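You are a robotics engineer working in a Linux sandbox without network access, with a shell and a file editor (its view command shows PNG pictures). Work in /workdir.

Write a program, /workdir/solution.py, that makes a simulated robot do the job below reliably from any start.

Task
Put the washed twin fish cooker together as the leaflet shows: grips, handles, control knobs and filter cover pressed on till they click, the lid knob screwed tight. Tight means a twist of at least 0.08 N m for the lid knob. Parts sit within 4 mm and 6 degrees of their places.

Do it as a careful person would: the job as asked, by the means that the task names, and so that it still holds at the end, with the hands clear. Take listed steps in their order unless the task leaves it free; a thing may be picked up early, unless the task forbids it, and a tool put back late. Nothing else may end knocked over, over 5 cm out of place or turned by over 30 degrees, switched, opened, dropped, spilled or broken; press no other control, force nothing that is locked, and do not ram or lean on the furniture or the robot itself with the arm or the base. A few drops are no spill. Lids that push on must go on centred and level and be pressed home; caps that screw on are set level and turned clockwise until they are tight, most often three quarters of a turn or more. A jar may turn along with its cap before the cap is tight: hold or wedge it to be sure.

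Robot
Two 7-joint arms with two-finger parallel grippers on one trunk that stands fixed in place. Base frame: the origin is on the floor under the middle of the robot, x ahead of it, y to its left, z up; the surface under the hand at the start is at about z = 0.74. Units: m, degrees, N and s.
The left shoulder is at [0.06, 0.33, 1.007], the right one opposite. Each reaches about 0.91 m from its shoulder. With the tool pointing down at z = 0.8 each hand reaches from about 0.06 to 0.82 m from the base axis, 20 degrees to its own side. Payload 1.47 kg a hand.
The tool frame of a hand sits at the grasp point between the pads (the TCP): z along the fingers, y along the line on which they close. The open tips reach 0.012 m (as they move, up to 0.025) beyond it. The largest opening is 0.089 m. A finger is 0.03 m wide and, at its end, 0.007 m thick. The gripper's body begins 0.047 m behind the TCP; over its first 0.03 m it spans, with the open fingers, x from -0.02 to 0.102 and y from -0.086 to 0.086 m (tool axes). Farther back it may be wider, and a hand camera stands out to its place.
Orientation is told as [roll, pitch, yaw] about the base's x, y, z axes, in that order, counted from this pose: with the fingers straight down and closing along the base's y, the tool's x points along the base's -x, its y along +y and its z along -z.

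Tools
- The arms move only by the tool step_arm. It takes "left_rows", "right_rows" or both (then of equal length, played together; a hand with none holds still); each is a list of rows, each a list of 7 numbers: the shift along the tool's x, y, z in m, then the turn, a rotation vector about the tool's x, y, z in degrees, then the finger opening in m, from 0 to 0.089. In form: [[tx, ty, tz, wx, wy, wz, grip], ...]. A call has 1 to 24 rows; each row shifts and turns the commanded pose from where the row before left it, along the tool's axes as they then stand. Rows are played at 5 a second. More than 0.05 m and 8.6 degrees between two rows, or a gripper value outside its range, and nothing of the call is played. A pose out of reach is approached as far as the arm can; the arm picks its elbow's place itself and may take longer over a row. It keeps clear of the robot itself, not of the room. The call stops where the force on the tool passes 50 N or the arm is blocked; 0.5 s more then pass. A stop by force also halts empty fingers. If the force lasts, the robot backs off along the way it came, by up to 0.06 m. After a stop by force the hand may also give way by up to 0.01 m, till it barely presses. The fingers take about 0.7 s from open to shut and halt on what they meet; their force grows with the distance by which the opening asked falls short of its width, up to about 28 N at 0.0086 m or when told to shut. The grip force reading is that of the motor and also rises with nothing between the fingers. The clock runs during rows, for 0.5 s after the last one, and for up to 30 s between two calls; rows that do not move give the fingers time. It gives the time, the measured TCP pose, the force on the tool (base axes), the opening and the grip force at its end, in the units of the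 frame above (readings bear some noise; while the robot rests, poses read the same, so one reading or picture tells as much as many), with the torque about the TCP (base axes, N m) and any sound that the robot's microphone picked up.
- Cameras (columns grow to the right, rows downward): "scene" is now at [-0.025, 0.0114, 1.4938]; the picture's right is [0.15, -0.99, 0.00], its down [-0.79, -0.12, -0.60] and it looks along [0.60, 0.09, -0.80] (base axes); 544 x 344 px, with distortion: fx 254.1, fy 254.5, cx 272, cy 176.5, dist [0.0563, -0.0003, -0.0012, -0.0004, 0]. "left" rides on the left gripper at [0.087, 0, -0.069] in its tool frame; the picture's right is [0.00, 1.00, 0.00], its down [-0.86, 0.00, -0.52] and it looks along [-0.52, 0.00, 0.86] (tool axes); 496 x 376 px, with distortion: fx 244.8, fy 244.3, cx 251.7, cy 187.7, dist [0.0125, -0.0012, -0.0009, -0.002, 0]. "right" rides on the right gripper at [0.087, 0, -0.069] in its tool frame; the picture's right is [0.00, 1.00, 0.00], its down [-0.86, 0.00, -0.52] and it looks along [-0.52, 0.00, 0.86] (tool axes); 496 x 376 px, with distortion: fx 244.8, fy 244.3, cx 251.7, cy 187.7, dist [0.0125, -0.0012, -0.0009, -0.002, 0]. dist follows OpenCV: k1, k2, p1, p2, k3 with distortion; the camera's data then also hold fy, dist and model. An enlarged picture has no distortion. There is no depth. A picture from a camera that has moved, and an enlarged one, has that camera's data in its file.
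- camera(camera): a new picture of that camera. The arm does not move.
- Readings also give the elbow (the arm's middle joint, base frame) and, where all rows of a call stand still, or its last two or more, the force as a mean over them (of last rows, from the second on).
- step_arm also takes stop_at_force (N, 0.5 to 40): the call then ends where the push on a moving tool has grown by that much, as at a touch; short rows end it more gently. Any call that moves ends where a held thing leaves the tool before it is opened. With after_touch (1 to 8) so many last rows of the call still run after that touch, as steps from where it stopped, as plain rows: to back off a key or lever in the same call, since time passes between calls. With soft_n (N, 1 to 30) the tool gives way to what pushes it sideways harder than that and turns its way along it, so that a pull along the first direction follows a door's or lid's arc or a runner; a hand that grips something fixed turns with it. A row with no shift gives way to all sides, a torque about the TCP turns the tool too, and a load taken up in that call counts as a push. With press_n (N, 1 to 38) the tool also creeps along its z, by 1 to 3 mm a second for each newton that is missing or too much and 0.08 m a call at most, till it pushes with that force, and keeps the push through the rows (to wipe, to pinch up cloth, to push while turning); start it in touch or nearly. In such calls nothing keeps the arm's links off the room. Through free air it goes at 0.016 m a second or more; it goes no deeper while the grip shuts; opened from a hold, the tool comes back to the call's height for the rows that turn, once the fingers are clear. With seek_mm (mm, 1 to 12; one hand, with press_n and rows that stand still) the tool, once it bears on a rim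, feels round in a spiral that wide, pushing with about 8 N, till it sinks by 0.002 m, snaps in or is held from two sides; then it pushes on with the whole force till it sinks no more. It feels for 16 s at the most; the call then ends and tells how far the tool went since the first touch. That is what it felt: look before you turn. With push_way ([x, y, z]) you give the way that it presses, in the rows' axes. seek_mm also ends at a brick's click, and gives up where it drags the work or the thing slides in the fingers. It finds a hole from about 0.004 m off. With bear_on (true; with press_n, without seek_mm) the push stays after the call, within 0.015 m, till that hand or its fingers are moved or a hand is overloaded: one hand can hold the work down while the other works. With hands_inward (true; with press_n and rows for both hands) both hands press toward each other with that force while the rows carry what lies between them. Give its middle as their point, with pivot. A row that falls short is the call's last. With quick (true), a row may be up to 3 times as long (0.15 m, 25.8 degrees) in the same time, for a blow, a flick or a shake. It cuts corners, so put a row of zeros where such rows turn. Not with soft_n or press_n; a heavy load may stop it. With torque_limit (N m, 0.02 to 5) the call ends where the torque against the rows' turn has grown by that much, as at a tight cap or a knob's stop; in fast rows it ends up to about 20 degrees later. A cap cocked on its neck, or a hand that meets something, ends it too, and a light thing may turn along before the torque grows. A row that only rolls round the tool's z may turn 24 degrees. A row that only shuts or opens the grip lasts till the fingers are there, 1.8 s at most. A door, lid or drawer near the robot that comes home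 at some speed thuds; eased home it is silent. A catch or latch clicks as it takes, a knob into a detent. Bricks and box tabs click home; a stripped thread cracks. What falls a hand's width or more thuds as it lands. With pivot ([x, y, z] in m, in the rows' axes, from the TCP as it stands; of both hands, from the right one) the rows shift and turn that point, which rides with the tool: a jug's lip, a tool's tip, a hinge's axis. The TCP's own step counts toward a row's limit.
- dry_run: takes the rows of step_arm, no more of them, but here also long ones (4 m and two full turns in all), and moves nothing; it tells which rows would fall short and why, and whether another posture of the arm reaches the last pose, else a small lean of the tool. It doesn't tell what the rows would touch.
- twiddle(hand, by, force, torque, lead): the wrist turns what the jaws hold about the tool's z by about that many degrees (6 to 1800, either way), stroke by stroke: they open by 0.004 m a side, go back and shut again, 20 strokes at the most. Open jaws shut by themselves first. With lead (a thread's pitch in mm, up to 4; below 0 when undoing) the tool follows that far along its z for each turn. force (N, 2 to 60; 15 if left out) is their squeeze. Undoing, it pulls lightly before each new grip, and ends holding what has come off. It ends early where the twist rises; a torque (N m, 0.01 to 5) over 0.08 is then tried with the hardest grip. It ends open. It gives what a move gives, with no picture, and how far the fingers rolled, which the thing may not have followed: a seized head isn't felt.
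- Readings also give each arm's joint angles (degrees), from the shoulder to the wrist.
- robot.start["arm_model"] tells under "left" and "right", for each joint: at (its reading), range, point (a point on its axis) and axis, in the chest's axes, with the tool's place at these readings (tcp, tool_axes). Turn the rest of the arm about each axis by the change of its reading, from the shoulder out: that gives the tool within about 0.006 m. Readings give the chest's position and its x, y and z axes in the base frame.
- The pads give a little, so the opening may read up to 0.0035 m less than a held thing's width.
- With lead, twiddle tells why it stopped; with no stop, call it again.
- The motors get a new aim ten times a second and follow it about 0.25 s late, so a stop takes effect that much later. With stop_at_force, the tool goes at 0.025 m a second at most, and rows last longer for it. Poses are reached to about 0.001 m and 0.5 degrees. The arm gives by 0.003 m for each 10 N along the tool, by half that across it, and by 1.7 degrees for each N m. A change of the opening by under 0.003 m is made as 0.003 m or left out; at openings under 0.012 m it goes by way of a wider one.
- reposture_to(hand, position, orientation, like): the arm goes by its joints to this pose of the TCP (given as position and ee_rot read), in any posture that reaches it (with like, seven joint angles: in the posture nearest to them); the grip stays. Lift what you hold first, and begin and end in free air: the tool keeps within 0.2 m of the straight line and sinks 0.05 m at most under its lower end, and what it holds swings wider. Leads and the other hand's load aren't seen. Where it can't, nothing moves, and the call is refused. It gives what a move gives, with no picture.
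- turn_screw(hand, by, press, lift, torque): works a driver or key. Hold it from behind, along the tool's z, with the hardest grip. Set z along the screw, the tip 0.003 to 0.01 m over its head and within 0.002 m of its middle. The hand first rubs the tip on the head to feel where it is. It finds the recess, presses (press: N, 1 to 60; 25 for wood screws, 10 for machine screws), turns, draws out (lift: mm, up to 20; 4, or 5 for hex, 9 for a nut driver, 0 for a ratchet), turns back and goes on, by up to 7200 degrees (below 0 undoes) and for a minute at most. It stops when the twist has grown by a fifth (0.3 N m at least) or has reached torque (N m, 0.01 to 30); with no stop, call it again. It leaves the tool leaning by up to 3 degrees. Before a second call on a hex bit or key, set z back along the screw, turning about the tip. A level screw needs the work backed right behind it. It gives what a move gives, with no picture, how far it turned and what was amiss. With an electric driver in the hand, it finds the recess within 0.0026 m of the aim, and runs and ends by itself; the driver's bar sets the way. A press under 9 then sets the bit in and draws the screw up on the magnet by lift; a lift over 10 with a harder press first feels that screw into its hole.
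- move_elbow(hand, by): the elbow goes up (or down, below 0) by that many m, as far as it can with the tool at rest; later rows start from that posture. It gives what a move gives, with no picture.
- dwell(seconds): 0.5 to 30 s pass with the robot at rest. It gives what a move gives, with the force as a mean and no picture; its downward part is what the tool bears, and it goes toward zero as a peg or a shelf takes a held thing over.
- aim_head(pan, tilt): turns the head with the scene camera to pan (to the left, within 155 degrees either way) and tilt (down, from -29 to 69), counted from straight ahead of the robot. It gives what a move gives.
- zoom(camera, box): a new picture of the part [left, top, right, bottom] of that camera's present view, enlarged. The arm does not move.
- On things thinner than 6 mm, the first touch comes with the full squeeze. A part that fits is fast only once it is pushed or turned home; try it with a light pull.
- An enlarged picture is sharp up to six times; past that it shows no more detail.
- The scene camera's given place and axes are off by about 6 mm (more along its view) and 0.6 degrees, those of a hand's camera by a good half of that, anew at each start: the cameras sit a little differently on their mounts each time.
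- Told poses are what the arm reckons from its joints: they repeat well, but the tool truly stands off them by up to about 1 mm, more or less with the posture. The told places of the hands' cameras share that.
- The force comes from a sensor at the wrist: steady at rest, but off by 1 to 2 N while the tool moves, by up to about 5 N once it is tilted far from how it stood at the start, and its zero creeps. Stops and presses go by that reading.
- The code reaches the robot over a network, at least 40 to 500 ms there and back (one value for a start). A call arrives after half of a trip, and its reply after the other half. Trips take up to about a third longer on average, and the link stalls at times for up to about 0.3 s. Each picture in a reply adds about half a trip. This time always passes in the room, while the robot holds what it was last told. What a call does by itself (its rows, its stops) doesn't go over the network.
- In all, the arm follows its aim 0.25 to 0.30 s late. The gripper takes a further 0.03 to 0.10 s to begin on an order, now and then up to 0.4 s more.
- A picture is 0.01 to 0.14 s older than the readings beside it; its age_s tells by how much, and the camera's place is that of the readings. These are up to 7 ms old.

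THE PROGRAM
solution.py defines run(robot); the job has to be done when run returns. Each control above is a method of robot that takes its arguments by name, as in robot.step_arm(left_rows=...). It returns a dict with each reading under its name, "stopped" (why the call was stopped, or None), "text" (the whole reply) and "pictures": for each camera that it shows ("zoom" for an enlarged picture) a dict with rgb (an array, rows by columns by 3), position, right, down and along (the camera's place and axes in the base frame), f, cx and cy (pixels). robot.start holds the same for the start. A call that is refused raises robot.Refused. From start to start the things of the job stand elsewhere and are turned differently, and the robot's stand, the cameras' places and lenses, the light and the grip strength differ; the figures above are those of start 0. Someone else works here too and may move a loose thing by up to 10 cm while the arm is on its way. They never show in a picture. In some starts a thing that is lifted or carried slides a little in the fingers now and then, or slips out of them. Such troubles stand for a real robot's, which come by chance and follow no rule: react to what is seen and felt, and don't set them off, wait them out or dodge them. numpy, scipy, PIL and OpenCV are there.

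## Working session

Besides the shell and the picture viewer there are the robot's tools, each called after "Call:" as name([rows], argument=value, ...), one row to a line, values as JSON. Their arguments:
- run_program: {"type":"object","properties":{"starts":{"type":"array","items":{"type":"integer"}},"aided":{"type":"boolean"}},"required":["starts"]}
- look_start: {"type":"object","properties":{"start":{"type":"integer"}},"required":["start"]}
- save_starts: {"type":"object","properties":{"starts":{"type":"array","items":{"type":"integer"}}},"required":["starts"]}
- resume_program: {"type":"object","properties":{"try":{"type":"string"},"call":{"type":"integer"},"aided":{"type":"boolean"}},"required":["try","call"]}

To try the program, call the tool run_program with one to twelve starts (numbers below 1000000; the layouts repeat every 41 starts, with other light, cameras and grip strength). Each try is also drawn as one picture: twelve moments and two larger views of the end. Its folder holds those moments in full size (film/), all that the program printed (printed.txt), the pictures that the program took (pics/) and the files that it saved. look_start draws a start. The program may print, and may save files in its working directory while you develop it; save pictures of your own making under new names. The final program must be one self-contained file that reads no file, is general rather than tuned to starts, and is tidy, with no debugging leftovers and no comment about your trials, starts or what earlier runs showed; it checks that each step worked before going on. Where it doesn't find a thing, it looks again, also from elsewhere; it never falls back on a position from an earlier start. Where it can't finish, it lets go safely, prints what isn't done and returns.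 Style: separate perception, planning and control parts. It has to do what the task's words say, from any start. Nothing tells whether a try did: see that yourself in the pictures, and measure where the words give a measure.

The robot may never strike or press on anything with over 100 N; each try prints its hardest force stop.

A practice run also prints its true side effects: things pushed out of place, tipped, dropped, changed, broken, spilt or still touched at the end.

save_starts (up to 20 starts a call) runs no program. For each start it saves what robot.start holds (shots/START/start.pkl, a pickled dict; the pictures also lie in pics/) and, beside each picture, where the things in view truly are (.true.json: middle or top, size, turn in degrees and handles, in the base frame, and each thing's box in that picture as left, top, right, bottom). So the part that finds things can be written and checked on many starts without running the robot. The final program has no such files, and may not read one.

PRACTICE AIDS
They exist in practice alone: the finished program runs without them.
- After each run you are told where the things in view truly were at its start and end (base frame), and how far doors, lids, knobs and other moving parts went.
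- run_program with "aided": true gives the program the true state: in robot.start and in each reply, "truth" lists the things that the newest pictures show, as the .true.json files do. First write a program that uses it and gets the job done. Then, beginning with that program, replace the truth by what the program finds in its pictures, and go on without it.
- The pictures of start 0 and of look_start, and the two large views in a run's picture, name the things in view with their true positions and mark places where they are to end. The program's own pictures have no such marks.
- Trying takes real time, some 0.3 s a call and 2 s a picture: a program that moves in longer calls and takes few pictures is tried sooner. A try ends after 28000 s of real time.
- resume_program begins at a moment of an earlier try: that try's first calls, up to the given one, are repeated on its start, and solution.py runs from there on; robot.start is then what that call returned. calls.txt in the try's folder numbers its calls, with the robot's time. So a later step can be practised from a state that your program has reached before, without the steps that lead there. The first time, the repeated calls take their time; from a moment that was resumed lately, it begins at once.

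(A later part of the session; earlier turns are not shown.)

```bash
cd /workdir && cat src/i_job.py
```

```text
# ======================================================================================
# The job
# ======================================================================================


class Crew:
    """The two hands, what is known of the room, and moves along planned routes."""

    def __init__(self, robot):
        self.link, self.scene = Link(robot), Scene()
        self.left = Hand(self.link, "left", (0, 15, -15), (0.41, 0.29, 0.15), 20)
        self.right = Hand(self.link, "right", (30, 44, 17), (0.44, 0.09, 0.55), 90)
        self.planner = Planner(self.scene, [self.left, self.right])

    def route(self, hand, goal):
        router = self.planner.router(hand)
        ways = ([router.skimming] if hand.load and not hand.load.kind.stand else []) + [router.route, router.detour]
        legs = next(filter(None, (way(hand.joints, hand.pose, goal) for way in ways)), None)
        if not legs:
            raise Setback(f"the {hand.side} hand has no safe route")
        return legs

    def go(self, hand, goal):
        hand.travel(self.route(hand, goal))

    def try_to_reach(self, hand, goal, room):
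        """Goes to a pose if there is that much room around it and a plain route to it. Tells whether it did."""
        router = self.planner.router(hand)
        legs = router.clearance(goal, room + 0.01)[0] > room and router.route(hand.joints, hand.pose, goal)
        if legs:
            hand.travel(legs)
        return bool(legs)

    def carry(self, hand, goal):
        """Takes a load to the goal, and feels its way down."""
        *before, descent = self.route(hand, goal)
        hand.travel(before)
        if hand.follow(descent.tools, GENTLE, stop_at_force=6):
            raise Setback(f"the {hand.load.kind.name} met something on its way down")

    def park(self, hand):
        """Takes a hand home. One that is hemmed in feels its way up first."""
        if alike(hand.pose, hand.home, 0.01, 5):
            return
        try:
            self.go(hand, hand.home)
        except Setback:
            hand.move(raised(hand.pose, 0.1), GENTLE, stop_at_force=4)
            self.go(hand, hand.home)

    def make_way_for(self, hand):
        self.park(self.planner.other(hand))


class Lookout:
    """Takes the cameras to where they can see, and keeps the scene up to date."""

    EYES = {"right": [(0.70, -0.04), (0.68, -0.30), (0.42, -0.26)],
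            "left": [(0.42, 0.04), (0.62, 0.25), (0.38, 0.50), (0.60, 0.64), (0.44, 0.78)]}
    EYE_HEIGHT = 1.19
    AREA = (0.1, -0.65), (1.0, 1.05)

    def __init__(self, crew):
        self.crew, self.scene = crew, crew.scene
        self.hunted = set()

    def head_view(self, picture=None):
        picture = picture or self.crew.link.picture("scene")
        return View(picture, Camera(picture, np.eye(4)), np.eye(4))

    def find_table(self):
        views = [self.head_view(self.crew.link.readings["pictures"]["scene"])]
        for pan in (0, -20, 20, 0):
            if self.scene.find_table(views):
                return
            self.crew.link.call("aim_head", pan=pan, tilt=50)
            views.append(self.head_view())
        raise Setback("the table can't be made out")

    def put_eye(self, hand, eye):
        """Takes the hand's camera to a point or near it, looking straight down. Tells whether it can get there."""
        inward = np.array([0, -np.sign(eye[1]), 0])
        for aside, rise in ((0, 0), (0.05, 0), (0, 0.06), (0.1, 0), (0.04, 0.12), (0.16, 0)):
            point = eye + aside * inward + min(rise, max(self.EYE_HEIGHT - eye[2], 0)) * UP
            tool = hand.arm.facing_out(point, 28)
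            if self.crew.try_to_reach(hand, shifted(tool, point - apply(tool, hand.camera.pose[:3, 3])), 0.03):
                return True
        return False

    def view_from(self, hand, eye, points):
        """A whole view straight down from a point and one that is enlarged to the points, if the camera can get there."""
        return [hand.look(), hand.look(points)] if self.put_eye(hand, eye) else []

    def sweep(self, shift=(0, 0, 0)):
        """Views of the whole table."""
        views = []
        for hand in (self.crew.right, self.crew.left):
            self.crew.make_way_for(hand)
            for eye in np.array([(*place, self.EYE_HEIGHT) for place in self.EYES[hand.side]]) + shift:
                views += self.view_from(hand, eye, [(eye[0] + x, eye[1], TABLE_TOP) for x in (-0.19, 0.19)])
        return views

    def survey(self):
        """Finds everything on the table and calibrates the hands' cameras on it."""
        scene, views = self.scene, []
        self.find_table()
        for shift in ((0, 0, 0), (-0.05, 0.06, -0.06), (0.04, 0.1, -0.04)):
            views += self.sweep(shift)
            for hand in self.crew.planner.hands:
                calibrate_on_fingers(hand.camera, [view for view in views if view.camera is hand.camera and view.whole])
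            for view in views:
                view.place()
            scene.survey_table([view for view in views if view.whole])
            scene.find(PARTS, views, *self.AREA, 3 * MM)
            if all(len(scene.all(kind)) == kind.count for kind in PARTS):
                break
        if not scene.all(HOUSING):
            raise Setback("the housing can't be found")
        overview = [view for view in views if view.whole] + [self.head_view()]
        scene.find([WIDE_MAT, NARROW_MAT], overview, (0, -0.8), (1.1, 1.2), 5 * MM)
        scene.find([LEAFLET], overview, (0.55, -0.8), (1.3, 1.2), 5 * MM)
        scene.fixtures = [thing for thing in scene.fixtures if thing.kind is not UNSEEN]
        self.calibrate(views)
        for stand in scene.all(STAND):
            stand.attach(None)

    def calibrate(self, views):
        """Adds views of the housing from all round, and fits the cameras along with the parts."""
        scene, hand, housing = self.scene, self.crew.left, self.scene.all(HOUSING)[0]
        for spin in (-120, -40, 40, 120):
            self.crew.go(hand, hand.arm.facing_out(housing.pose[:3, 3] + 0.26 * UP, 8, spin))
            views.append(hand.look())
        scene.calibrate(views)
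        scene.survey_table([view for view in views if view.whole])

    def check_on(self, hand, thing):
        """Looks for a thing from where the hand is, and hunts for it if it doesn't show well there."""
        hunted, views = thing in self.hunted, [hand.look(), hand.look(thing.corners)]
        if self.scene.refind(thing, views, 0.12, hunted and tilt_of(thing.pose) > 5) < (Scene.LIKELY if hunted else Scene.SURE):
            self.hunt(thing)

    def nearest_hand(self, thing):
        """The hand that is best placed to look at a thing, with the other one out of its way."""
        hand = min(self.crew.planner.hands,
                   key=lambda hand: np.linalg.norm(thing.middle - hand.arm.shoulder) + 0.2 * (hand is self.crew.right))
        self.crew.make_way_for(hand)
        return hand

    def look_round(self, thing, radius):
        """Looks for a thing within a radius from three sides. Returns how well it matches."""
        hand, middle, views = self.nearest_hand(thing), thing.middle, []
        points = np.vstack([thing.corners + (*shift, 0) for shift in circle(radius / 2, count=4)])
        over = middle + (0.2 + 0.6 * radius + np.ptp(thing.boxes) / 3) * UP + 0.03 * hand.inward(middle)
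        for shift in circle(0.07, count=3):
            views += self.view_from(hand, over + (*shift, 0), points)
        return self.scene.refind(thing, views, radius, thing.kind is not HOUSING) if views else 0.0

    def inspect(self, thing):
        """Looks at the sides of a fallen thing, for the mark that tells which way up it lies."""
        hand, views = self.nearest_hand(thing), []
        hand.grip(WIDEST)
        for spin in (-135, -45, 45, 135):
            for back, lean in ((0.08, 0), (0.08, 20), (0.16, 10)):
                tool = hand.arm.facing_out(thing.middle, lean, spin) @ pose((0, 0, -back))
                if self.crew.try_to_reach(hand, tool, 0.02):
                    views.append(hand.look(thing.corners))
                    break
        self.scene.tell_twins(thing, views)

    def hunt(self, thing):
        """Finds a thing that may have fallen or been moved: near where it was, else anywhere on the table."""
        self.hunted.add(thing)
        if self.look_round(thing, 0.16) < Scene.SURE:
            self.scene.refind(thing, self.sweep(), 0.6, thing.kind is not HOUSING)
        if self.look_round(thing, 0.03) < Scene.LIKELY:
            raise Setback(f"the {thing.kind.name} can't be found")
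        if thing.kind.mark:
            self.inspect(thing)

    def oversee(self, hand, thing):
        """Measures the cooker from above, with what lies loose in it and the given part. Returns the views."""
        cooker, views = thing.stack[0], []
        parts = [part for part in self.scene.parts if part.borne_by([cooker])]
        points = np.vstack([part.corners for part in parts])
        over = np.r_[(points.min(0) + points.max(0))[:2] / 2, TABLE_TOP + 0.42]
        inward = hand.inward(over)
        for back, aside in ((0.04, 0.06), (0.15, -0.06)):
            if self.put_eye(hand, over + back * inward + aside * np.cross(UP, inward)):
                views.append(hand.look(points))
                if thing is not cooker and thing.kind not in BULKY:
                    views.append(hand.look(thing.corners))
        if not self.scene.gauge(cooker, views):
            self.hunt(cooker)
            views = self.view_from(hand, np.r_[cooker.middle[:2], over[2]] + 0.08 * inward, thing.corners)
        covered = any(part.kind is LID for part in parts)
        for part in sorted(parts, key=lambda part: len(part.stack)):
            if part in thing.stack[1:] or (part.kind in FLOATING and not (covered and part.kind is GUARD)):
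                self.scene.gauge(part, views)
        return views


class Fitter:
    """Takes the parts to their seats and fastens them."""

    SAG, THREAD_TURNS, THREAD_PITCH = 2, 2.75, 1.0
    PROBES = np.vstack([np.zeros((2, 2)), circle(1.4, count=6)[[0, 3, 1, 4, 2, 5]]]) * MM

    def __init__(self, crew, lookout):
        self.crew, self.lookout, self.scene, self.planner = crew, lookout, crew.scene, crew.planner
        self.mounted, self.clicked_on, self.fallback = [], [], None
        self.doubted, self.unseated = set(), set()

    def mount(self, step):
        """Does one step of the leaflet, with whichever of the like parts is nearest and gives least trouble."""
        base = [thing for thing in self.scene.all(HOUSING) + self.mounted if thing.kind is step.base][step.which]
        troubles = {thing: 0 for thing in self.scene.all(step.part) if thing not in self.mounted}
        if not troubles:
            raise Setback(f"the {step.part.name} can't be found")
        moves, shoulder = 0, self.crew.left.arm.shoulder
        while not any(thing in self.mounted for thing in troubles):
            thing = min(troubles, key=lambda thing: np.linalg.norm(thing.middle - shoulder) + troubles[thing] // 2)
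            if moves > 9:
                raise Setback(f"the {thing.kind.name} doesn't get to its seat")
            try:
                moves += self.advance(thing, step, base, moves < 2)
            except Setback:
                troubles[thing] += 1
                self.recover()
                if sum(troubles.values()) > 7:
                    raise
                self.look_again(thing, base)
        with contextlib.suppress(Setback):
            self.true_up()

    def advance(self, thing, step, base, choosy):
        """Makes one transfer, unless the thing isn't where the plan has it. Returns how much of a move that was."""
        seat = base.pose @ pose(np.array(step.seat) * MM)
        leeway = 0 if thing in self.unseated else 12 * MM
        place = raised(thing.kind.turned_like(thing.pose, seat), -np.clip(thing.pose[2, 3] - seat[2, 3], 0, leeway))
        if step.joint == RESTS and alike(place, seat, 4 * MM, 5):
            thing.attach(base)
            self.accept(thing, step)
            return 1
        plan = self.planner.transfer(thing, step, seat, choosy)
        thing.seat = inverse(base.pose) @ raised(plan.place, -step.drop * MM)
        if not self.take(plan, thing):
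            return 0.3
        if plan.taken_by:
            plan = self.pass_on(plan, thing, step, seat)
        if plan.final:
            self.install(plan, thing, step, base)
        else:
            self.put_down(plan, thing)
        return 1

    def recover(self):
        """Leaves both hands empty, with what they held back where it came from or else on what is below."""
        for hand in self.planner.hands:
            if hand.load and hand.clamps and hand is self.fallback.hand:
                with contextlib.suppress(Setback):
                    self.put_down(self.fallback, hand.load)
            if hand.load and hand.clamps:
                with contextlib.suppress(Setback):
                    hand.move(raised(hand.pose, TABLE_TOP - 0.02 - hand.load.bottom), GENTLE, stop_at_force=4)
            thing, opening = hand.load, hand.width + 0.008
            if thing and hand.clamps:
                opening = max(opening, self.fallback.opening)
            if thing or hand.clamps:
                hand.hold(None)
                hand.grip(opening)
            if thing:
                self.scene.let_fall(thing)

    def look_again(self, thing, base):
        """Finds the cooker and a loose thing anew."""
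        with contextlib.suppress(Setback):
            self.crew.make_way_for(self.crew.left)
            self.lookout.oversee(self.crew.left, base)
        if thing.base is None:
            with contextlib.suppress(Setback):
                self.lookout.hunt(thing)

    @staticmethod
    def holds(plan):
        """Whether the fingers are as far apart as the grasp is wide."""
        least = plan.grasp.pinch.width * MM
        return max(least - 4 * MM, least / 2) < plan.hand.width < plan.grasp.width + 3 * MM

    def take(self, plan, thing):
        """Grips the thing. False if it isn't where the plan has it."""
        hand, planned = plan.hand, thing.pose
        hover = plan.grasp.hold @ pose((0, 0, -Planner.HOVER))
        self.crew.make_way_for(hand)
        if hand.pose[2, 3] > 0.95:
            hand.grip(plan.opening)
        self.crew.go(hand, planned @ hover)
        hand.grip(plan.opening)
        self.lookout.check_on(hand, thing)
        if not (alike(thing.pose, planned, 5 * MM, 8) and alike(hand.pose, planned @ hover, 0.01, 5)):
            return False
        hand.move(thing.pose @ hover)
        self.close_on(plan, thing)
        self.fallback = Transfer(hand, plan.grasp, plan.opening, thing.pose)
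        self.unseated.discard(thing)
        if plan.grasp.pinch.slant:
            thing.pose = thing.pose @ about_flange(plan.grasp, self.SAG)
            hand.gripped = thing.offset
        return True

    def close_on(self, plan, thing):
        hand, goal = plan.hand, thing.pose @ plan.grasp.hold
        hand.move(goal, GENTLE, stop_at_force=6)
        if alike(hand.pose, goal, 3 * MM, 3):
            hand.grip(0)
            if self.holds(plan):
                return hand.hold(thing)
            hand.grip(plan.opening)
        thing.failed.append(plan.grasp.hold)
        raise Setback(f"the fingers missed the {thing.kind.name}")

    def check_load(self, plan, *views):
        """Checks that the hand still holds its load, and measures how it sits in the fingers."""
        if not self.holds(plan):
            raise Setback(f"the {plan.hand.load.kind.name} has slipped")
        self.scene.gauge_load(plan.hand, views)

    def release(self, plan, thing, base=None):
        hand = plan.hand
        hand.grip(min(plan.opening, plan.grasp.width + 8 * MM))
        hand.hold(None)
        thing.attach(base)
        hand.back_off(Planner.HOVER)

    def put_down(self, plan, thing):
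        hand = plan.hand
        self.crew.carry(hand, raised(plan.place, 0.02) @ inverse(thing.offset))
        self.check_load(plan, hand.look(thing.corners))
        hand.move(raised(plan.place, 0.012) @ inverse(thing.offset), GENTLE, stop_at_force=5)
        if not hand.move(raised(hand.pose, -0.025), CREEP, stop_at_force=4):
            raise Setback(f"nothing bears the {thing.kind.name}")
        self.release(plan, thing)
        thing.pose = pose((*thing.pose[:2, 3], plan.place[2, 3]), plan.place[:3, :3])
        self.scene.let_fall(thing)
        thing.failed.clear()

    def pass_on(self, plan, thing, step, seat):
        """Passes the thing to the other hand. Returns that hand's transfer."""
        giver, taker, take = plan.hand, self.planner.other(plan.hand), plan.taken_by
        taking = Transfer(taker, take, take.width + 0.012, plan.place)
        self.crew.go(giver, plan.place @ inverse(thing.offset))
        self.check_load(plan, giver.look(thing.corners))
        taker.grip(taking.opening)
        for back in (0.1, Planner.HOVER):
            self.crew.go(taker, thing.pose @ take.hold @ pose((0, 0, -back)))
            view = taker.look(thing.corners)
            view.blockers.append((gripper_boxes(giver.width), giver.pose))
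            fit({thing: doubt_at_pads(thing.pose, thing.pose @ take.hold, take.width, (2, 2, 0.2), (1, 1, 2))},
                [view], self.scene.parts, WIDE)
        taker.move(thing.pose @ take.hold @ pose((0, 0, -Planner.HOVER)))
        self.close_on(taking, thing)
        giver.grip(plan.grasp.width + 0.012)
        giver.hold(None)
        giver.back_off(0.1)
        self.crew.park(giver)
        picks = [(0, take, taking.opening)]
        onward = (self.planner.standing(taker, thing, picks, step, self.planner.seatings(thing, step, seat))
                  or self.planner.staging(taker, thing, picks, np.eye(4), grasps_of(thing.kind)))
        if not onward:
            raise Setback(f"there is no room to stand the {thing.kind.name}")
        self.fallback = onward
        return onward

    def install(self, plan, thing, step, base):
        self.crew.link.clicked = False
        self.bring(plan, thing, step, base)
        (self.sink if plan.grasp.pinch.slant else self.land)(plan, thing, step, base)
        if step.joint == SCREWS:
            self.screw(plan, thing)
        for force in (24, 28):
            if step.joint == CLICKS and not self.crew.link.clicked:
                plan.hand.press(force)
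        self.release(plan, thing, base)
        if step.joint == CLICKS and not self.crew.link.clicked:
            self.push_home(plan, thing, base)
        self.accept(thing, step)

    def aim(self, plan, thing, base, height):
        """Looks at the held thing and, unless that hides it, at its base.

        Returns the tool's pose that has the thing at a height over its seat, and whether the base is in doubt.
        """
        views, overseen = [plan.hand.look(np.vstack([base.corners, thing.corners]))], base.pose
        if thing.kind.pointer:
            views.append(plan.hand.look(thing.corners))
        self.check_load(plan, *views)
        missed = thing.kind not in BULKY and base.kind is not BASKET and not self.scene.gauge(base, views, False)
        seat, base.pose = base.pose @ thing.seat, overseen
        return raised(seat, height) @ inverse(thing.offset), missed

    def glance(self, plan, thing, base):
        """Measures the base anew, from where the held thing is out of the way."""
        hand, views = plan.hand, []
        start = hand.pose
        for aside in (-0.028, 0.028):
            with contextlib.suppress(Setback):
                self.crew.go(hand, raised(start, 0.06) @ pose((0, aside, 0)))
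                views.append(hand.look(base.corners))
                views[-1].blockers.append((thing.boxes, thing.pose))
        self.scene.gauge(base, views)
        self.crew.carry(hand, start)

    def bring(self, plan, thing, step, base):
        """Carries the thing to just over its seat."""
        hand, height = plan.hand, step.hover + step.drop * MM
        goal = raised(base.pose @ thing.seat, height) @ inverse(thing.offset)
        for _ in range(3):
            *before, descent = self.crew.route(hand, goal)
            hand.travel(before)
            planned, (goal, missed) = goal, self.aim(plan, thing, base, height)
            if missed and thing not in self.doubted:
                self.doubted.add(thing)
                raise Setback(f"the {base.kind.name} isn't where it was")
            if alike(goal, planned, 0.01, 6):
                break
        path = goal @ inverse(planned) @ descent.tools
        hand.move(path[0])
        if hand.follow(path, GENTLE, stop_at_force=6):
            raise Setback(f"the {thing.kind.name} met something on its way in")

    def land(self, plan, thing, step, base):
        """Lines the thing up and lowers it into its seat. A floating base would follow a search, so it is probed."""
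        hand, firm = plan.hand, base.kind not in FLOATING
        for number, probe in enumerate(self.PROBES[:4] if firm else self.PROBES):
            if number % 3 == 1 and thing.kind not in BULKY:
                self.glance(plan, thing, base)
            for _ in range(3):
                goal = shifted(self.aim(plan, thing, base, step.hover + step.drop * MM)[0], (*probe, 0))
                settled = alike(hand.pose, goal, 1.5 * MM, 1)
                hand.move(goal, GENTLE, stop_at_force=6)
                if settled:
                    break
            if self.lower(hand, thing, step, base, 4, firm):
                return
        raise Setback(f"the {thing.kind.name} doesn't go in")

    def sink(self, plan, thing, step, base):
        """Rolls a slanted pinch upright, with the thing partly in its base, and lowers it the rest of the way."""
        hand, place = plan.hand, thing.pose
        holds = place @ rolled_holds(plan.grasp)
        hand.follow(holds, GENTLE)
        thing.pose = place
        if not any(self.lower(hand, thing, step, base, 7, True) for _ in range(3)):
            hand.follow(holds[::-1], GENTLE)
            thing.pose = place
            raise Setback(f"the {thing.kind.name} doesn't go in")

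    def lower(self, hand, thing, step, base, force, search):
        """Lowers the thing till it bears. Unless it has passed the entry of its seat, lifts it again and says so."""
        def height():
            return thing.pose[2, 3] - (base.pose @ thing.seat)[2, 3]

        inside = (step.entry - max(2, 0.35 * (step.entry - step.drop))) * MM
        bears = hand.move(raised(hand.pose, -height() - 0.012), CREEP, stop_at_force=force)
        if search and height() > inside:
            hand.press(8, 0, seek_mm=5)
        if bears and -6 * MM < height() < inside:
            return True
        hand.move(raised(hand.pose, step.hover + step.drop * MM - height()), GENTLE)
        return False

    def true_up(self):
        """Shifts the parts that lie loose in the cooker to the middles of their seats, as far as they can be gripped."""
        for part in self.mounted:
            group = [part] + [thing for thing in self.clicked_on if thing.base is part]
            for slack in (1.8, 2.5, 2.8) if part.kind in FLOATING else ():
                if all(alike(thing.pose, thing.due, slack * MM, slack) for thing in group):
                    break
                way = None if self.laden(part) else self.planner.regrip(group)
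                if way:
                    self.shift(part, *way)

    def laden(self, part):
        """Whether a part that was set on later keeps this one from being shifted."""
        later = self.mounted[self.mounted.index(part) + 1:]
        return part.kind in (POT, GUARD) and any(thing.kind is BASKET for thing in later)

    def shift(self, part, thing, hold, opening):
        """Grips a thing that is the part or is fast on it, and slides it to where it is due."""
        hand = self.crew.left
        hand.grip(opening)
        self.crew.go(hand, thing.pose @ hold @ pose((0, 0, -Planner.HOVER)))
        if not hand.move(thing.pose @ hold, GENTLE, stop_at_force=5):
            hand.grip(0)
            before = hand.pose
            goal, lift = thing.due @ inverse(thing.pose) @ before, 0 if part.kind is POT else 2 * MM
            hand.follow([raised(before, lift), raised(goal, lift)], CREEP, stop_at_force=9)
            hand.move(goal, CREEP, stop_at_force=9)
            part.pose = hand.pose @ inverse(before) @ part.pose
            hand.grip(opening)
        hand.back_off(Planner.HOVER)
        self.lookout.oversee(hand, thing)

    def push_home(self, plan, thing, base):
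        """Presses a thing that sits on its seat with the fingertips, till it clicks."""
        hand, pinch = plan.hand, plan.grasp.pinch
        top = apply(base.pose @ thing.seat, (np.array(pinch.centre) + pinch.height / 2 * UP) * MM)
        tool = pose(top, hand.pose[:3, :3]) @ pose((0, 0, -tip_reach(0)))
        hand.grip(0)
        hand.move(raised(tool, 0.015))
        hand.move(raised(tool, -0.003), CREEP, stop_at_force=4)
        for force in (28, 36):
            if not self.crew.link.clicked:
                hand.press(force)
        hand.move(raised(tool, Planner.HOVER))
        if not self.crew.link.clicked:
            thing.attach(None)
            raise Setback(f"the {thing.kind.name} doesn't click")

    def screw(self, plan, thing):
        """Turns the thing clockwise till it is tight. If that comes too soon, it has caught askew and is undone."""
        hand, total, tight = plan.hand, 0, False
        hand.press(4)
        for _ in range(4):
            if not tight:
                angle, tight = hand.twiddle(720, 0.13, self.THREAD_PITCH)
                total += angle
        if not (tight and total > self.THREAD_TURNS * 360):
            hand.twiddle(-min(total + 360, 1800), 0.5, -self.THREAD_PITCH)
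            hand.grip(0)
            raise Setback(f"the {thing.kind.name} doesn't get tight on its seat")

    def accept(self, thing, step):
        """Checks that the thing that has been let go sits in its seat, and counts it as mounted."""
        thing.offset = thing.seat = pose(np.array(step.seat) * MM)
        views = self.lookout.oversee(self.crew.left, thing)
        if step.joint == RESTS and not self.scene.sits(thing, views, step.drop * MM):
            thing.attach(None)
            self.unseated.add(thing)
            raise Setback(f"the {thing.kind.name} doesn't sit in its seat")
        self.mounted.append(thing)
        if step.joint == CLICKS:
            self.clicked_on.append(thing)


def run(robot):
    crew = Crew(robot)
    lookout = Lookout(crew)
    fitter = Fitter(crew, lookout)
    try:
        lookout.survey()
        for step in STEPS:
            fitter.mount(step)
    except (Setback, robot.Refused) as trouble:
        fitter.recover()
        print(f"Stopped: {trouble}. Not mounted:", ", ".join(step.part.name for step in STEPS[len(fitter.mounted):]))
    for hand in (crew.left, crew.right):
        with contextlib.suppress(Setback):
            crew.park(hand)
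```

```bash
cd /workdir && cat src/h_control.py && cat devhooks.py | head -150
```

```text
# ======================================================================================
# Control: moving, feeling and looking with the hands
# ======================================================================================


@dataclass(frozen=True)
class Pace:
    """The longest shift and turn of one row."""
    shift: float
    turn: float


BRISK, STEADY, GENTLE, CREEP = Pace(0.04, 8.0), Pace(0.025, 6.0), Pace(0.01, 2.5), Pace(0.0025, 1.5)


class Link:
    """The robot, its newest readings and the clicks that it has heard."""

    def __init__(self, robot):
        self.robot, self.readings = robot, robot.start
        self.clicked = False

    def call(self, tool, **arguments):
        """Makes a call. A part has clicked from when it snaps on till when it pops off."""
        self.readings = getattr(self.robot, tool)(**arguments)
        for sound in re.findall(r"\b(snap|click|pop)", self.readings["text"].partition("heard:")[2].partition("\n")[0]):
            self.clicked = sound != "pop"
        return self.readings

    def picture(self, camera, box=None):
        if box is None:
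            return self.robot.camera(camera=camera)["pictures"][camera]
        return self.robot.zoom(camera=camera, box=box)["pictures"]["zoom"]


def roll_pitch_yaw(rotation):
    yaw = heading(rotation[:, 0])
    pitch = heading((np.hypot(*rotation[:2, 0]), -rotation[2, 0]))
    rest = turn((0, 1, 0), -pitch) @ turn(UP, -yaw) @ rotation
    return [float(heading(rest[1:, 1])), float(pitch), float(yaw)]


class Hand:
    """One arm with its gripper and camera. Its home is out of the other arm's way."""

    def __init__(self, link, side, swivels, home, lean):
        self.link, self.side = link, side
        self.arm = Arm(link.readings, side, swivels)
        self.home = self.arm.facing_out(self.arm.shoulder + home, lean)
        self.camera = Camera(link.readings["pictures"][side], self.pose)
        self.opening, self.load, self.gripped = WIDEST, None, None

    def read(self, name):
        return np.array(self.link.readings[f"{self.side}_{name}"])

    @property
    def pose(self):
        return pose(self.read("position"), Rotation.from_euler("xyz", self.read("ee_rot"), degrees=True).as_matrix()) @ DOWN

    @property
    def joints(self):
        return self.read("joint angles")

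    @property
    def width(self):
        return float(np.clip(self.read("gripper_width"), 0, WIDEST))

    @property
    def bodies(self):
        return self.arm.bodies(self.joints, self.width)

    @property
    def clamps(self):
        """Whether something keeps the fingers from closing as far as they are told."""
        return self.width > self.opening + 2 * MM

    def inward(self, point):
        """The level direction from a point to the shoulder."""
        return unit((self.arm.shoulder - point) * (1, 1, 0))

    def play(self, steps, **options):
        """Plays steps along the tool's axes. Tells whether a touch that was asked for has ended them."""
        rows = [[*map(float, step), float(self.opening)] for step in steps]
        stopped = self.link.call("step_arm", **{f"{self.side}_rows": rows}, **options)["stopped"]
        if stopped and not (options and "force" in stopped or "seek_mm" in options):
            raise Setback(f"the {self.side} hand was {stopped}")
        return bool(stopped)

    def follow(self, path, pace, **options):
        """Moves through the poses, easing in and out. Tells whether it ended at a touch."""
        path = [self.pose, *path]
        steps = np.array([difference(b, a) for a, b in itertools.pairwise(path)])
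        lengths = np.maximum(np.linalg.norm(steps[:, :3], axis=1) / pace.shift,
                             np.degrees(np.linalg.norm(steps[:, 3:], axis=1)) / pace.turn)
        marks = np.r_[0, np.cumsum(lengths + 1e-9)]
        for begin, end in itertools.pairwise(np.linspace(0, marks[-1], int(marks[-1] / 20) + 2)):
            count = int(np.ceil(end - begin))
            shares = np.r_[0.3, 0.7, np.ones(count - 2), 0.7, 0.3] if count > 2 else np.ones(count)
            places = np.interp(begin + (end - begin) * np.cumsum(shares) / shares.sum(), marks, np.arange(len(marks)))
            legs = np.minimum(places.astype(int), len(steps) - 1)
            poses = [self.pose] + [nudged(path[leg], steps[leg] * (place - leg)) for leg, place in zip(legs, places)]
            moves = [difference(inverse(a) @ b, np.eye(4)) for a, b in itertools.pairwise(poses)]
            if self.play([np.r_[move[:3], np.degrees(move[3:])] for move in moves] + [np.zeros(6)], **options):
                return True
        return False

    def move(self, goal, pace=GENTLE, **options):
        """Goes straight to the pose and corrects what the readings show to be left. Tells whether it touched."""
        for _ in range(3):
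            if alike(self.pose, goal, 0.9 * MM, 0.6):
                break
            if self.follow([goal], pace, **options):
                return True
        return False

    def swing(self, goal, posture):
        """Goes by the joints, in parts short enough for the tool to stay near the straight line."""
        halfway = (self.joints + posture) / 2
        middle, ends = self.arm.tools(halfway)[0], np.array([self.pose[:3, 3], goal[:3, 3]])
        divisible = np.abs(posture - self.joints).max() > 20
        if not divisible or (np.linalg.norm(middle[:3, 3] - ends.mean(0)) < 0.15 and middle[2, 3] > ends[:, 2].min() - 0.03):
            try:
                stopped = self.link.call("reposture_to", hand=self.side, position=goal[:3, 3].tolist(),
                                         orientation=roll_pitch_yaw((goal @ DOWN)[:3, :3]), like=posture.tolist())["stopped"]
            except self.link.robot.Refused as refusal:
                if not divisible:
                    raise Setback(f"the {self.side} arm can't swing there: {refusal}") from refusal
            else:
                if stopped:
                    raise Setback(f"the {self.side} hand was {stopped}")
                return
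        self.swing(middle, halfway)
        self.swing(goal, posture)

    def travel(self, legs):
        for leg in legs:
            if leg.swing:
                self.swing(leg.tools[-1], leg.joints[-1])
            elif not all(alike(self.pose, tool, MM, 1) for tool in leg.tools):
                self.follow(leg.tools, STEADY if self.load else BRISK)

    def grip(self, opening):
        self.opening = min(opening, WIDEST)
        if abs(self.width - self.opening) > 1.5 * MM:
            self.play([np.zeros(6)])

    def hold(self, thing):
        """Notes what the hand holds from now on and how it has gripped that, or that it holds nothing."""
        if self.load and self.load.base is self:
            self.load.attach(None)
        self.load = thing
        if thing:
            thing.attach(self)
            self.gripped = thing.offset

    def back_off(self, distance):
        self.move(self.pose @ pose((0, 0, -distance)), STEADY)

    def press(self, force, lean=0.3, **options):
        """Pushes down with the force and eases off again. A lean toward the shoulder makes up for the arm's give."""
        way = unit(lean * self.inward(self.pose[:3, 3]) - UP) @ self.pose[:3, :3]
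        self.play([np.zeros(6)] * 6, press_n=force, push_way=way.tolist(), **options)
        self.play([np.zeros(6)] * 6, press_n=1, push_way=way.tolist())

    def twiddle(self, angle, torque, lead):
        """Turns what the jaws hold. Tells by how much, and whether it has become tight."""
        text = self.link.call("twiddle", hand=self.side, by=angle, force=15, torque=torque, lead=lead)["text"]
        self.opening = self.width
        rolled = re.search(r"fingers rolled: (-?[\d.]+)", text)
        return float(rolled[1]) if rolled else 0.0, "rose to the torque" in text

    def look(self, points=None):
        """A new view, enlarged to the points if any are given."""
        picture = self.link.picture(self.side, None if points is None else self.camera.box_around(points, self.pose))
        return View(picture, self.camera, self.pose, [(gripper_boxes(self.width)[:9] + np.array([[-2], [2]]) * MM, self.pose)])
import sys,time,pickle,traceback; sys.path.insert(0,'/workdir')
import dev
KINDS={k.name:k for k in PARTS+[TABLE,WIDE_MAT,NARROW_MAT,LEAFLET,WALL,UNSEEN,STAND]}
TN={'housing':'fish cooker housing','pot':'enamel oil pot','heater':'heater unit','guard':'element guard','basket':'small fry basket','lid':'fish cooker lid','red knob':'red heat knob','white knob':'white timer knob','handle':'basket handle'}
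class D: rec=None; crew=None; fitter=None; log=None; looks=None; truth=[]; t0=time.time()
def T(*a):
    D.log.write(f"{D.rec._n-1:4d} {D.crew.link.readings.get('clock',0) if D.crew else 0:5.0f} "+' '.join(str(x) for x in a)+'\n'); D.log.flush()
def mmv(v,d=1): return '('+' '.join(f'{x/MM:.{d}f}' for x in v)+')'
def ps(p): return f"{mmv(p[:3,3],0)}y{yaw_of(p):.0f}t{tilt_of(p):.0f}"
def dv(a,b,frame=None):
    d=difference(a,b); R=np.eye(3) if frame is None else frame[:3,:3].T
    return mmv(R@d[:3])+'['+' '.join(f'{x:.1f}' for x in np.degrees(R@d[3:]))+']'
def terr(th):
    c=[t for t in D.truth if t['name']==TN.get(th.kind.name,th.kind.name)]
    if not c: return ''
    b=th.boxes; m=apply(th.pose,(b[:,0].min(0)+b[:,1].max(0))/2)
    t=min(c,key=lambda t:np.linalg.norm(m-t['centre']))
    return f"ERR{mmv(m-t['centre'],0)}y{wrapped(yaw_of(th.pose)-t['yaw'],max(th.kind.period,1)):.0f}t{tilt_of(th.pose):.0f}/{t['tilt']}"
def snap():
    c=D.crew; al=c.scene.parts+c.scene.fixtures
    return dict(things=[(t.kind.name,t.pose,al.index(t.base) if isinstance(t.base,Thing) else None,t.seat) for t in al],n=len(c.scene.parts),
        mounts=[h.camera.pose for h in (c.left,c.right)],told=D.told,open=[h.opening for h in (c.left,c.right)],mounted=[al.index(t) for t in D.fitter.mounted] if D.fitter else [],clicked=[al.index(t) for t in D.fitter.clicked_on] if D.fitter else [])
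def keep(tag,views): pickle.dump((tag,D.rec._n-1,[(getattr(v,'n',0),getattr(v,'side','scene'),getattr(v,'width',0)) for v in views],snap()),D.looks); D.looks.flush()
def hook(cls,name):
    def deco(f):
        old=getattr(cls,name); setattr(cls,name,lambda self,*a,**k:f(old,self,*a,**k))
    return deco
@hook(Link,'picture')
def _(old,self,*a):
    p=old(self,*a); t=D.rec.last.get('truth') or []; D.truth=t.get('things',[]) if isinstance(t,dict) else t; return p
@hook(Link,'call')
def _(old,self,tool,**k):
    if len(D.setbacks)>int(OPTS.get('cap',9)) or time.time()-D.t0>int(OPTS.get('secs',3000)): raise KeyError('dev cap')
    r=old(self,tool,**k)
    ex=[l[:150] for l in r['text'].split('\n') if not l.startswith(('left_','right_','chest','head','clock','stops so','left joints','right joints','hardest press'))]
    h=D.crew.right if 'right_rows' in k or k.get('hand')=='right' else D.crew.left
    o={a:b for a,b in k.items() if a in('press_n','seek_mm','by')}
    if ex or o: T('   >',tool,o or '',mmv(h.pose[:3,3]),'F',h.read('wrist_force').tolist(),'w',round(h.width/MM,1),ex)
    return r
@hook(Hand,'look')
def _(old,self,*a):
    v=old(self,*a); v.n=D.rec._n-1; v.side=self.side; v.width=self.width; return v
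@hook(Scene,'measure')
def _(old,self,thing,views,*a):
    b=thing.pose; s=old(self,thing,views,*a); T('  measure',thing.kind.name,f'{s:.2f}',ps(thing.pose),dv(thing.pose,b),terr(thing)); keep('measure '+thing.kind.name,views); return s
@hook(Scene,'sight')
def _(old,self,kind,*a,**k):
    t=time.time(); r=old(self,kind,*a,**k); T('  sight',kind.name,f'{r[1]:.2f}',r[0] and ps(r[0].pose),f'{time.time()-t:.1f}s'); return r
@hook(Scene,'refind')
def _(old,self,thing,views,radius,fallen=False):
    t=time.time()
    if fallen: keep(f'prehunt {radius} '+thing.kind.name,views)
    r=old(self,thing,views,radius,fallen)
    if fallen: T('  HUNT',radius,thing.kind.name,f'{r:.2f}',ps(thing.pose),terr(thing),f'{time.time()-t:.0f}s'); keep('hunt '+thing.kind.name,views)
    return r
@hook(Scene,'sits')
def _(old,self,t,*a):
    b=t.pose; r=old(self,t,*a); T('  sits',r,f'{D.share:.2f}',dv(t.pose,b)); return r
@hook(Router,'skimming')
def _(old,self,j,a,b):
    t=time.time(); r=old(self,j,a,b)
    if np.linalg.norm((a-b)[:2,3])>0.06: T('  skim',r and f"len {np.linalg.norm(np.diff(r[1].tools[:,:2,3],axis=0),axis=1).sum():.2f}/{np.linalg.norm((a-b)[:2,3]):.2f}",f'{time.time()-t:.1f}s')
    return r
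_fb=fit_best
def fit_best(*a):
    D.share=_fb(*a); return D.share
@hook(Fitter,'shift')
def _(old,self,part,thing,*a):
    T(' SHIFT',part.kind.name,'by',thing.kind.name,dv(thing.pose,thing.due)); return old(self,part,thing,*a)
@hook(Scene,'survey_table')
def _(old,self,views):
    old(self,views); T(' table',f'{D.share:.2f}',ps(self.all(TABLE)[0].pose))
@hook(Scene,'gauge')
def _(old,self,t,views,*a):
    b=t.pose; s=old(self,t,views,*a); par=t.base if isinstance(t.base,Thing) else self.all(HOUSING)[0]
    T('  near' if a else '  gauge',f"{t.kind.name} {D.share:.2f} {dv(t.pose,b)}{terr(t)}",*(['due',dv(t.pose,t.due,par.pose)] if t.seat is not None else [])); keep('gauge '+t.kind.name,views); return s
@hook(Scene,'gauge_load')
def _(old,self,hand,views):
    t=hand.load; b=t.pose; r=old(self,hand,views); T('  load',f'{r:.2f}',dv(t.pose,b,hand.pose),terr(t)); keep('load '+t.kind.name,views); return r
@hook(Planner,'transfer')
def _(old,self,thing,*a):
    t=time.time(); p=old(self,thing,*a); u=thing.pose@p.grasp.hold
    T(' plan',p.hand.side,'FINAL' if p.final else 'pass' if p.taken_by else 'stage','hold',ps(p.grasp.hold),'tilt',round(180-tilt_of(u)),f'open {p.opening/MM:.0f}/{p.grasp.width/MM:.0f}','to',ps(p.place),f'{time.time()-t:.1f}s'); return p
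@hook(Fitter,'lower')
def _(old,self,hand,thing,step,base,*a):
    r=old(self,hand,thing,step,base,*a); T('  landed',r,dv(thing.pose,base.pose@thing.seat,base.pose)); return r
@hook(Hand,'hold')
def _(old,self,thing):
    old(self,thing)
    if thing: T('  gripped',f'{self.width/MM:.1f}',self.read('finger_force'),self.read('wrist_force').tolist())
@hook(Lookout,'calibrate')
def _(old,self,views):
    old(self,views)
    for h,t in zip(self.crew.planner.hands,D.told): T(' mount',h.side,dv(h.camera.pose,t))
@hook(Fitter,'mount')
def _(old,self,step):
    k=len(self.mounted); D.fitter=self
    if k>=int(OPTS.get('upto',99)): raise KeyError('dev stop')
    T('STEP',k,step.part.name,f'real {time.time()-D.t0:.0f}s'); pickle.dump(snap(),open(f'state_{k}.pkl','wb')); old(self,step)
def _init(self,*a):
    Exception.__init__(self,*a); T('SETBACK',str(a[0])[:200]); D.setbacks.append(f'{len(D.fitter.mounted) if D.fitter else -1}:{str(a[0])[:50]}')
Setback.__init__=_init
@hook(Crew,'__init__')
def _(old,self,robot):
    if 'resume' in OPTS:
        now=robot.start; robot.start=dev.calls(OPTS.get('origin',OPTS['resume']))[0][2]
    old(self,robot); D.crew=self; D.told=[h.camera.pose for h in (self.left,self.right)]
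    if 'resume' in OPTS:
        s=pickle.load(open(dev.folder(OPTS['resume'])+f"/state_{OPTS['step']}.pkl",'rb')); D.state=s
        self.link.readings=now if 'left_position' in now else robot.dwell(seconds=0.5)
        al=[Thing(KINDS[n],p) for n,p,b,st in s['things']]
        for t,(n,p,b,st) in zip(al,s['things']): t.seat=st; t.attach(None if b is None else al[b])
        self.scene.parts,self.scene.fixtures=al[:s['n']],al[s['n']:]; D.mounted=[al[i] for i in s['mounted']]; D.clicked=[al[i] for i in s['clicked']]
        for h,m,o in zip((self.left,self.right),s['mounts'],s['open']): h.camera.pose=m; h.opening=o
if 'resume' in OPTS:
    Lookout.survey=lambda self:None
    @hook(Fitter,'__init__')
    def _(old,self,*a): old(self,*a); self.mounted=D.mounted; self.clicked_on=D.clicked
    @hook(Fitter,'mount')
    def _(old,self,step):
        if [s is step for s in STEPS].index(True)>=int(OPTS['step']): old(self,step)
def exp_flip(robot):
    crew=Crew(robot); lookout=Lookout(crew); F=Fitter(crew,lookout); D.fitter=F; lookout.survey(); S=crew.scene; P=crew.planner
    pickle.dump(snap(),open('state_0.pkl','wb'))
    n=int(os.getcwd().split('start')[-1]) if 'start' in os.getcwd() else int(abs(robot.start['left_position'][0])*1e4)
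    groups=[(RED_KNOB,GRIP,COVER),(WHITE_KNOB,HANDLE,CUP),(COVER,HANDLE,GRIP)]
    def seat_of(step): return (S.all(HOUSING)[0].pose if step.base is HOUSING else seat_of([s for s in STEPS if s.part is step.base][0]))@pose(np.array(step.seat)*MM)
    def flip(t): t.pose=t.pose@about(t.hull.mean(1)[0],turn((0,1,0),180))
    for kind in groups[n%3]:
        t=min(S.all(kind),key=lambda t:np.linalg.norm(t.middle-crew.left.arm.shoulder)); step=[s for s in STEPS if s.part is kind][0]; seat=seat_of(step)
        T('STEP',0,kind.name)
        try:
            lookout.look_round(t,.03); 
            if t.pose[2,2]<0: flip(t)
            for really_up in (True,False):
                flip(t)
                def check(hand,thing):
                    if really_up: flip(thing)
                    V=[hand.look(),hand.look(thing.corners)]; S.refind(thing,V,.12) if really_up else S.measure(thing,V)
                    if really_up: flip(thing)
                lookout.check_on=check
                for _ in range(4):
                    plan=P.transfer(t,step,seat,True)
                    if not F.take(plan,t): continue
                    passed=plan.taken_by
                    if passed: plan=F.pass_on(plan,t,step,seat)
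                    F.put_down(plan,t)
                    if passed: break
                T('FLIPPED',kind.name,really_up); b=t.pose; lookout.look_round(t,.03)
                if t.pose[2,2]<0: flip(t)
```

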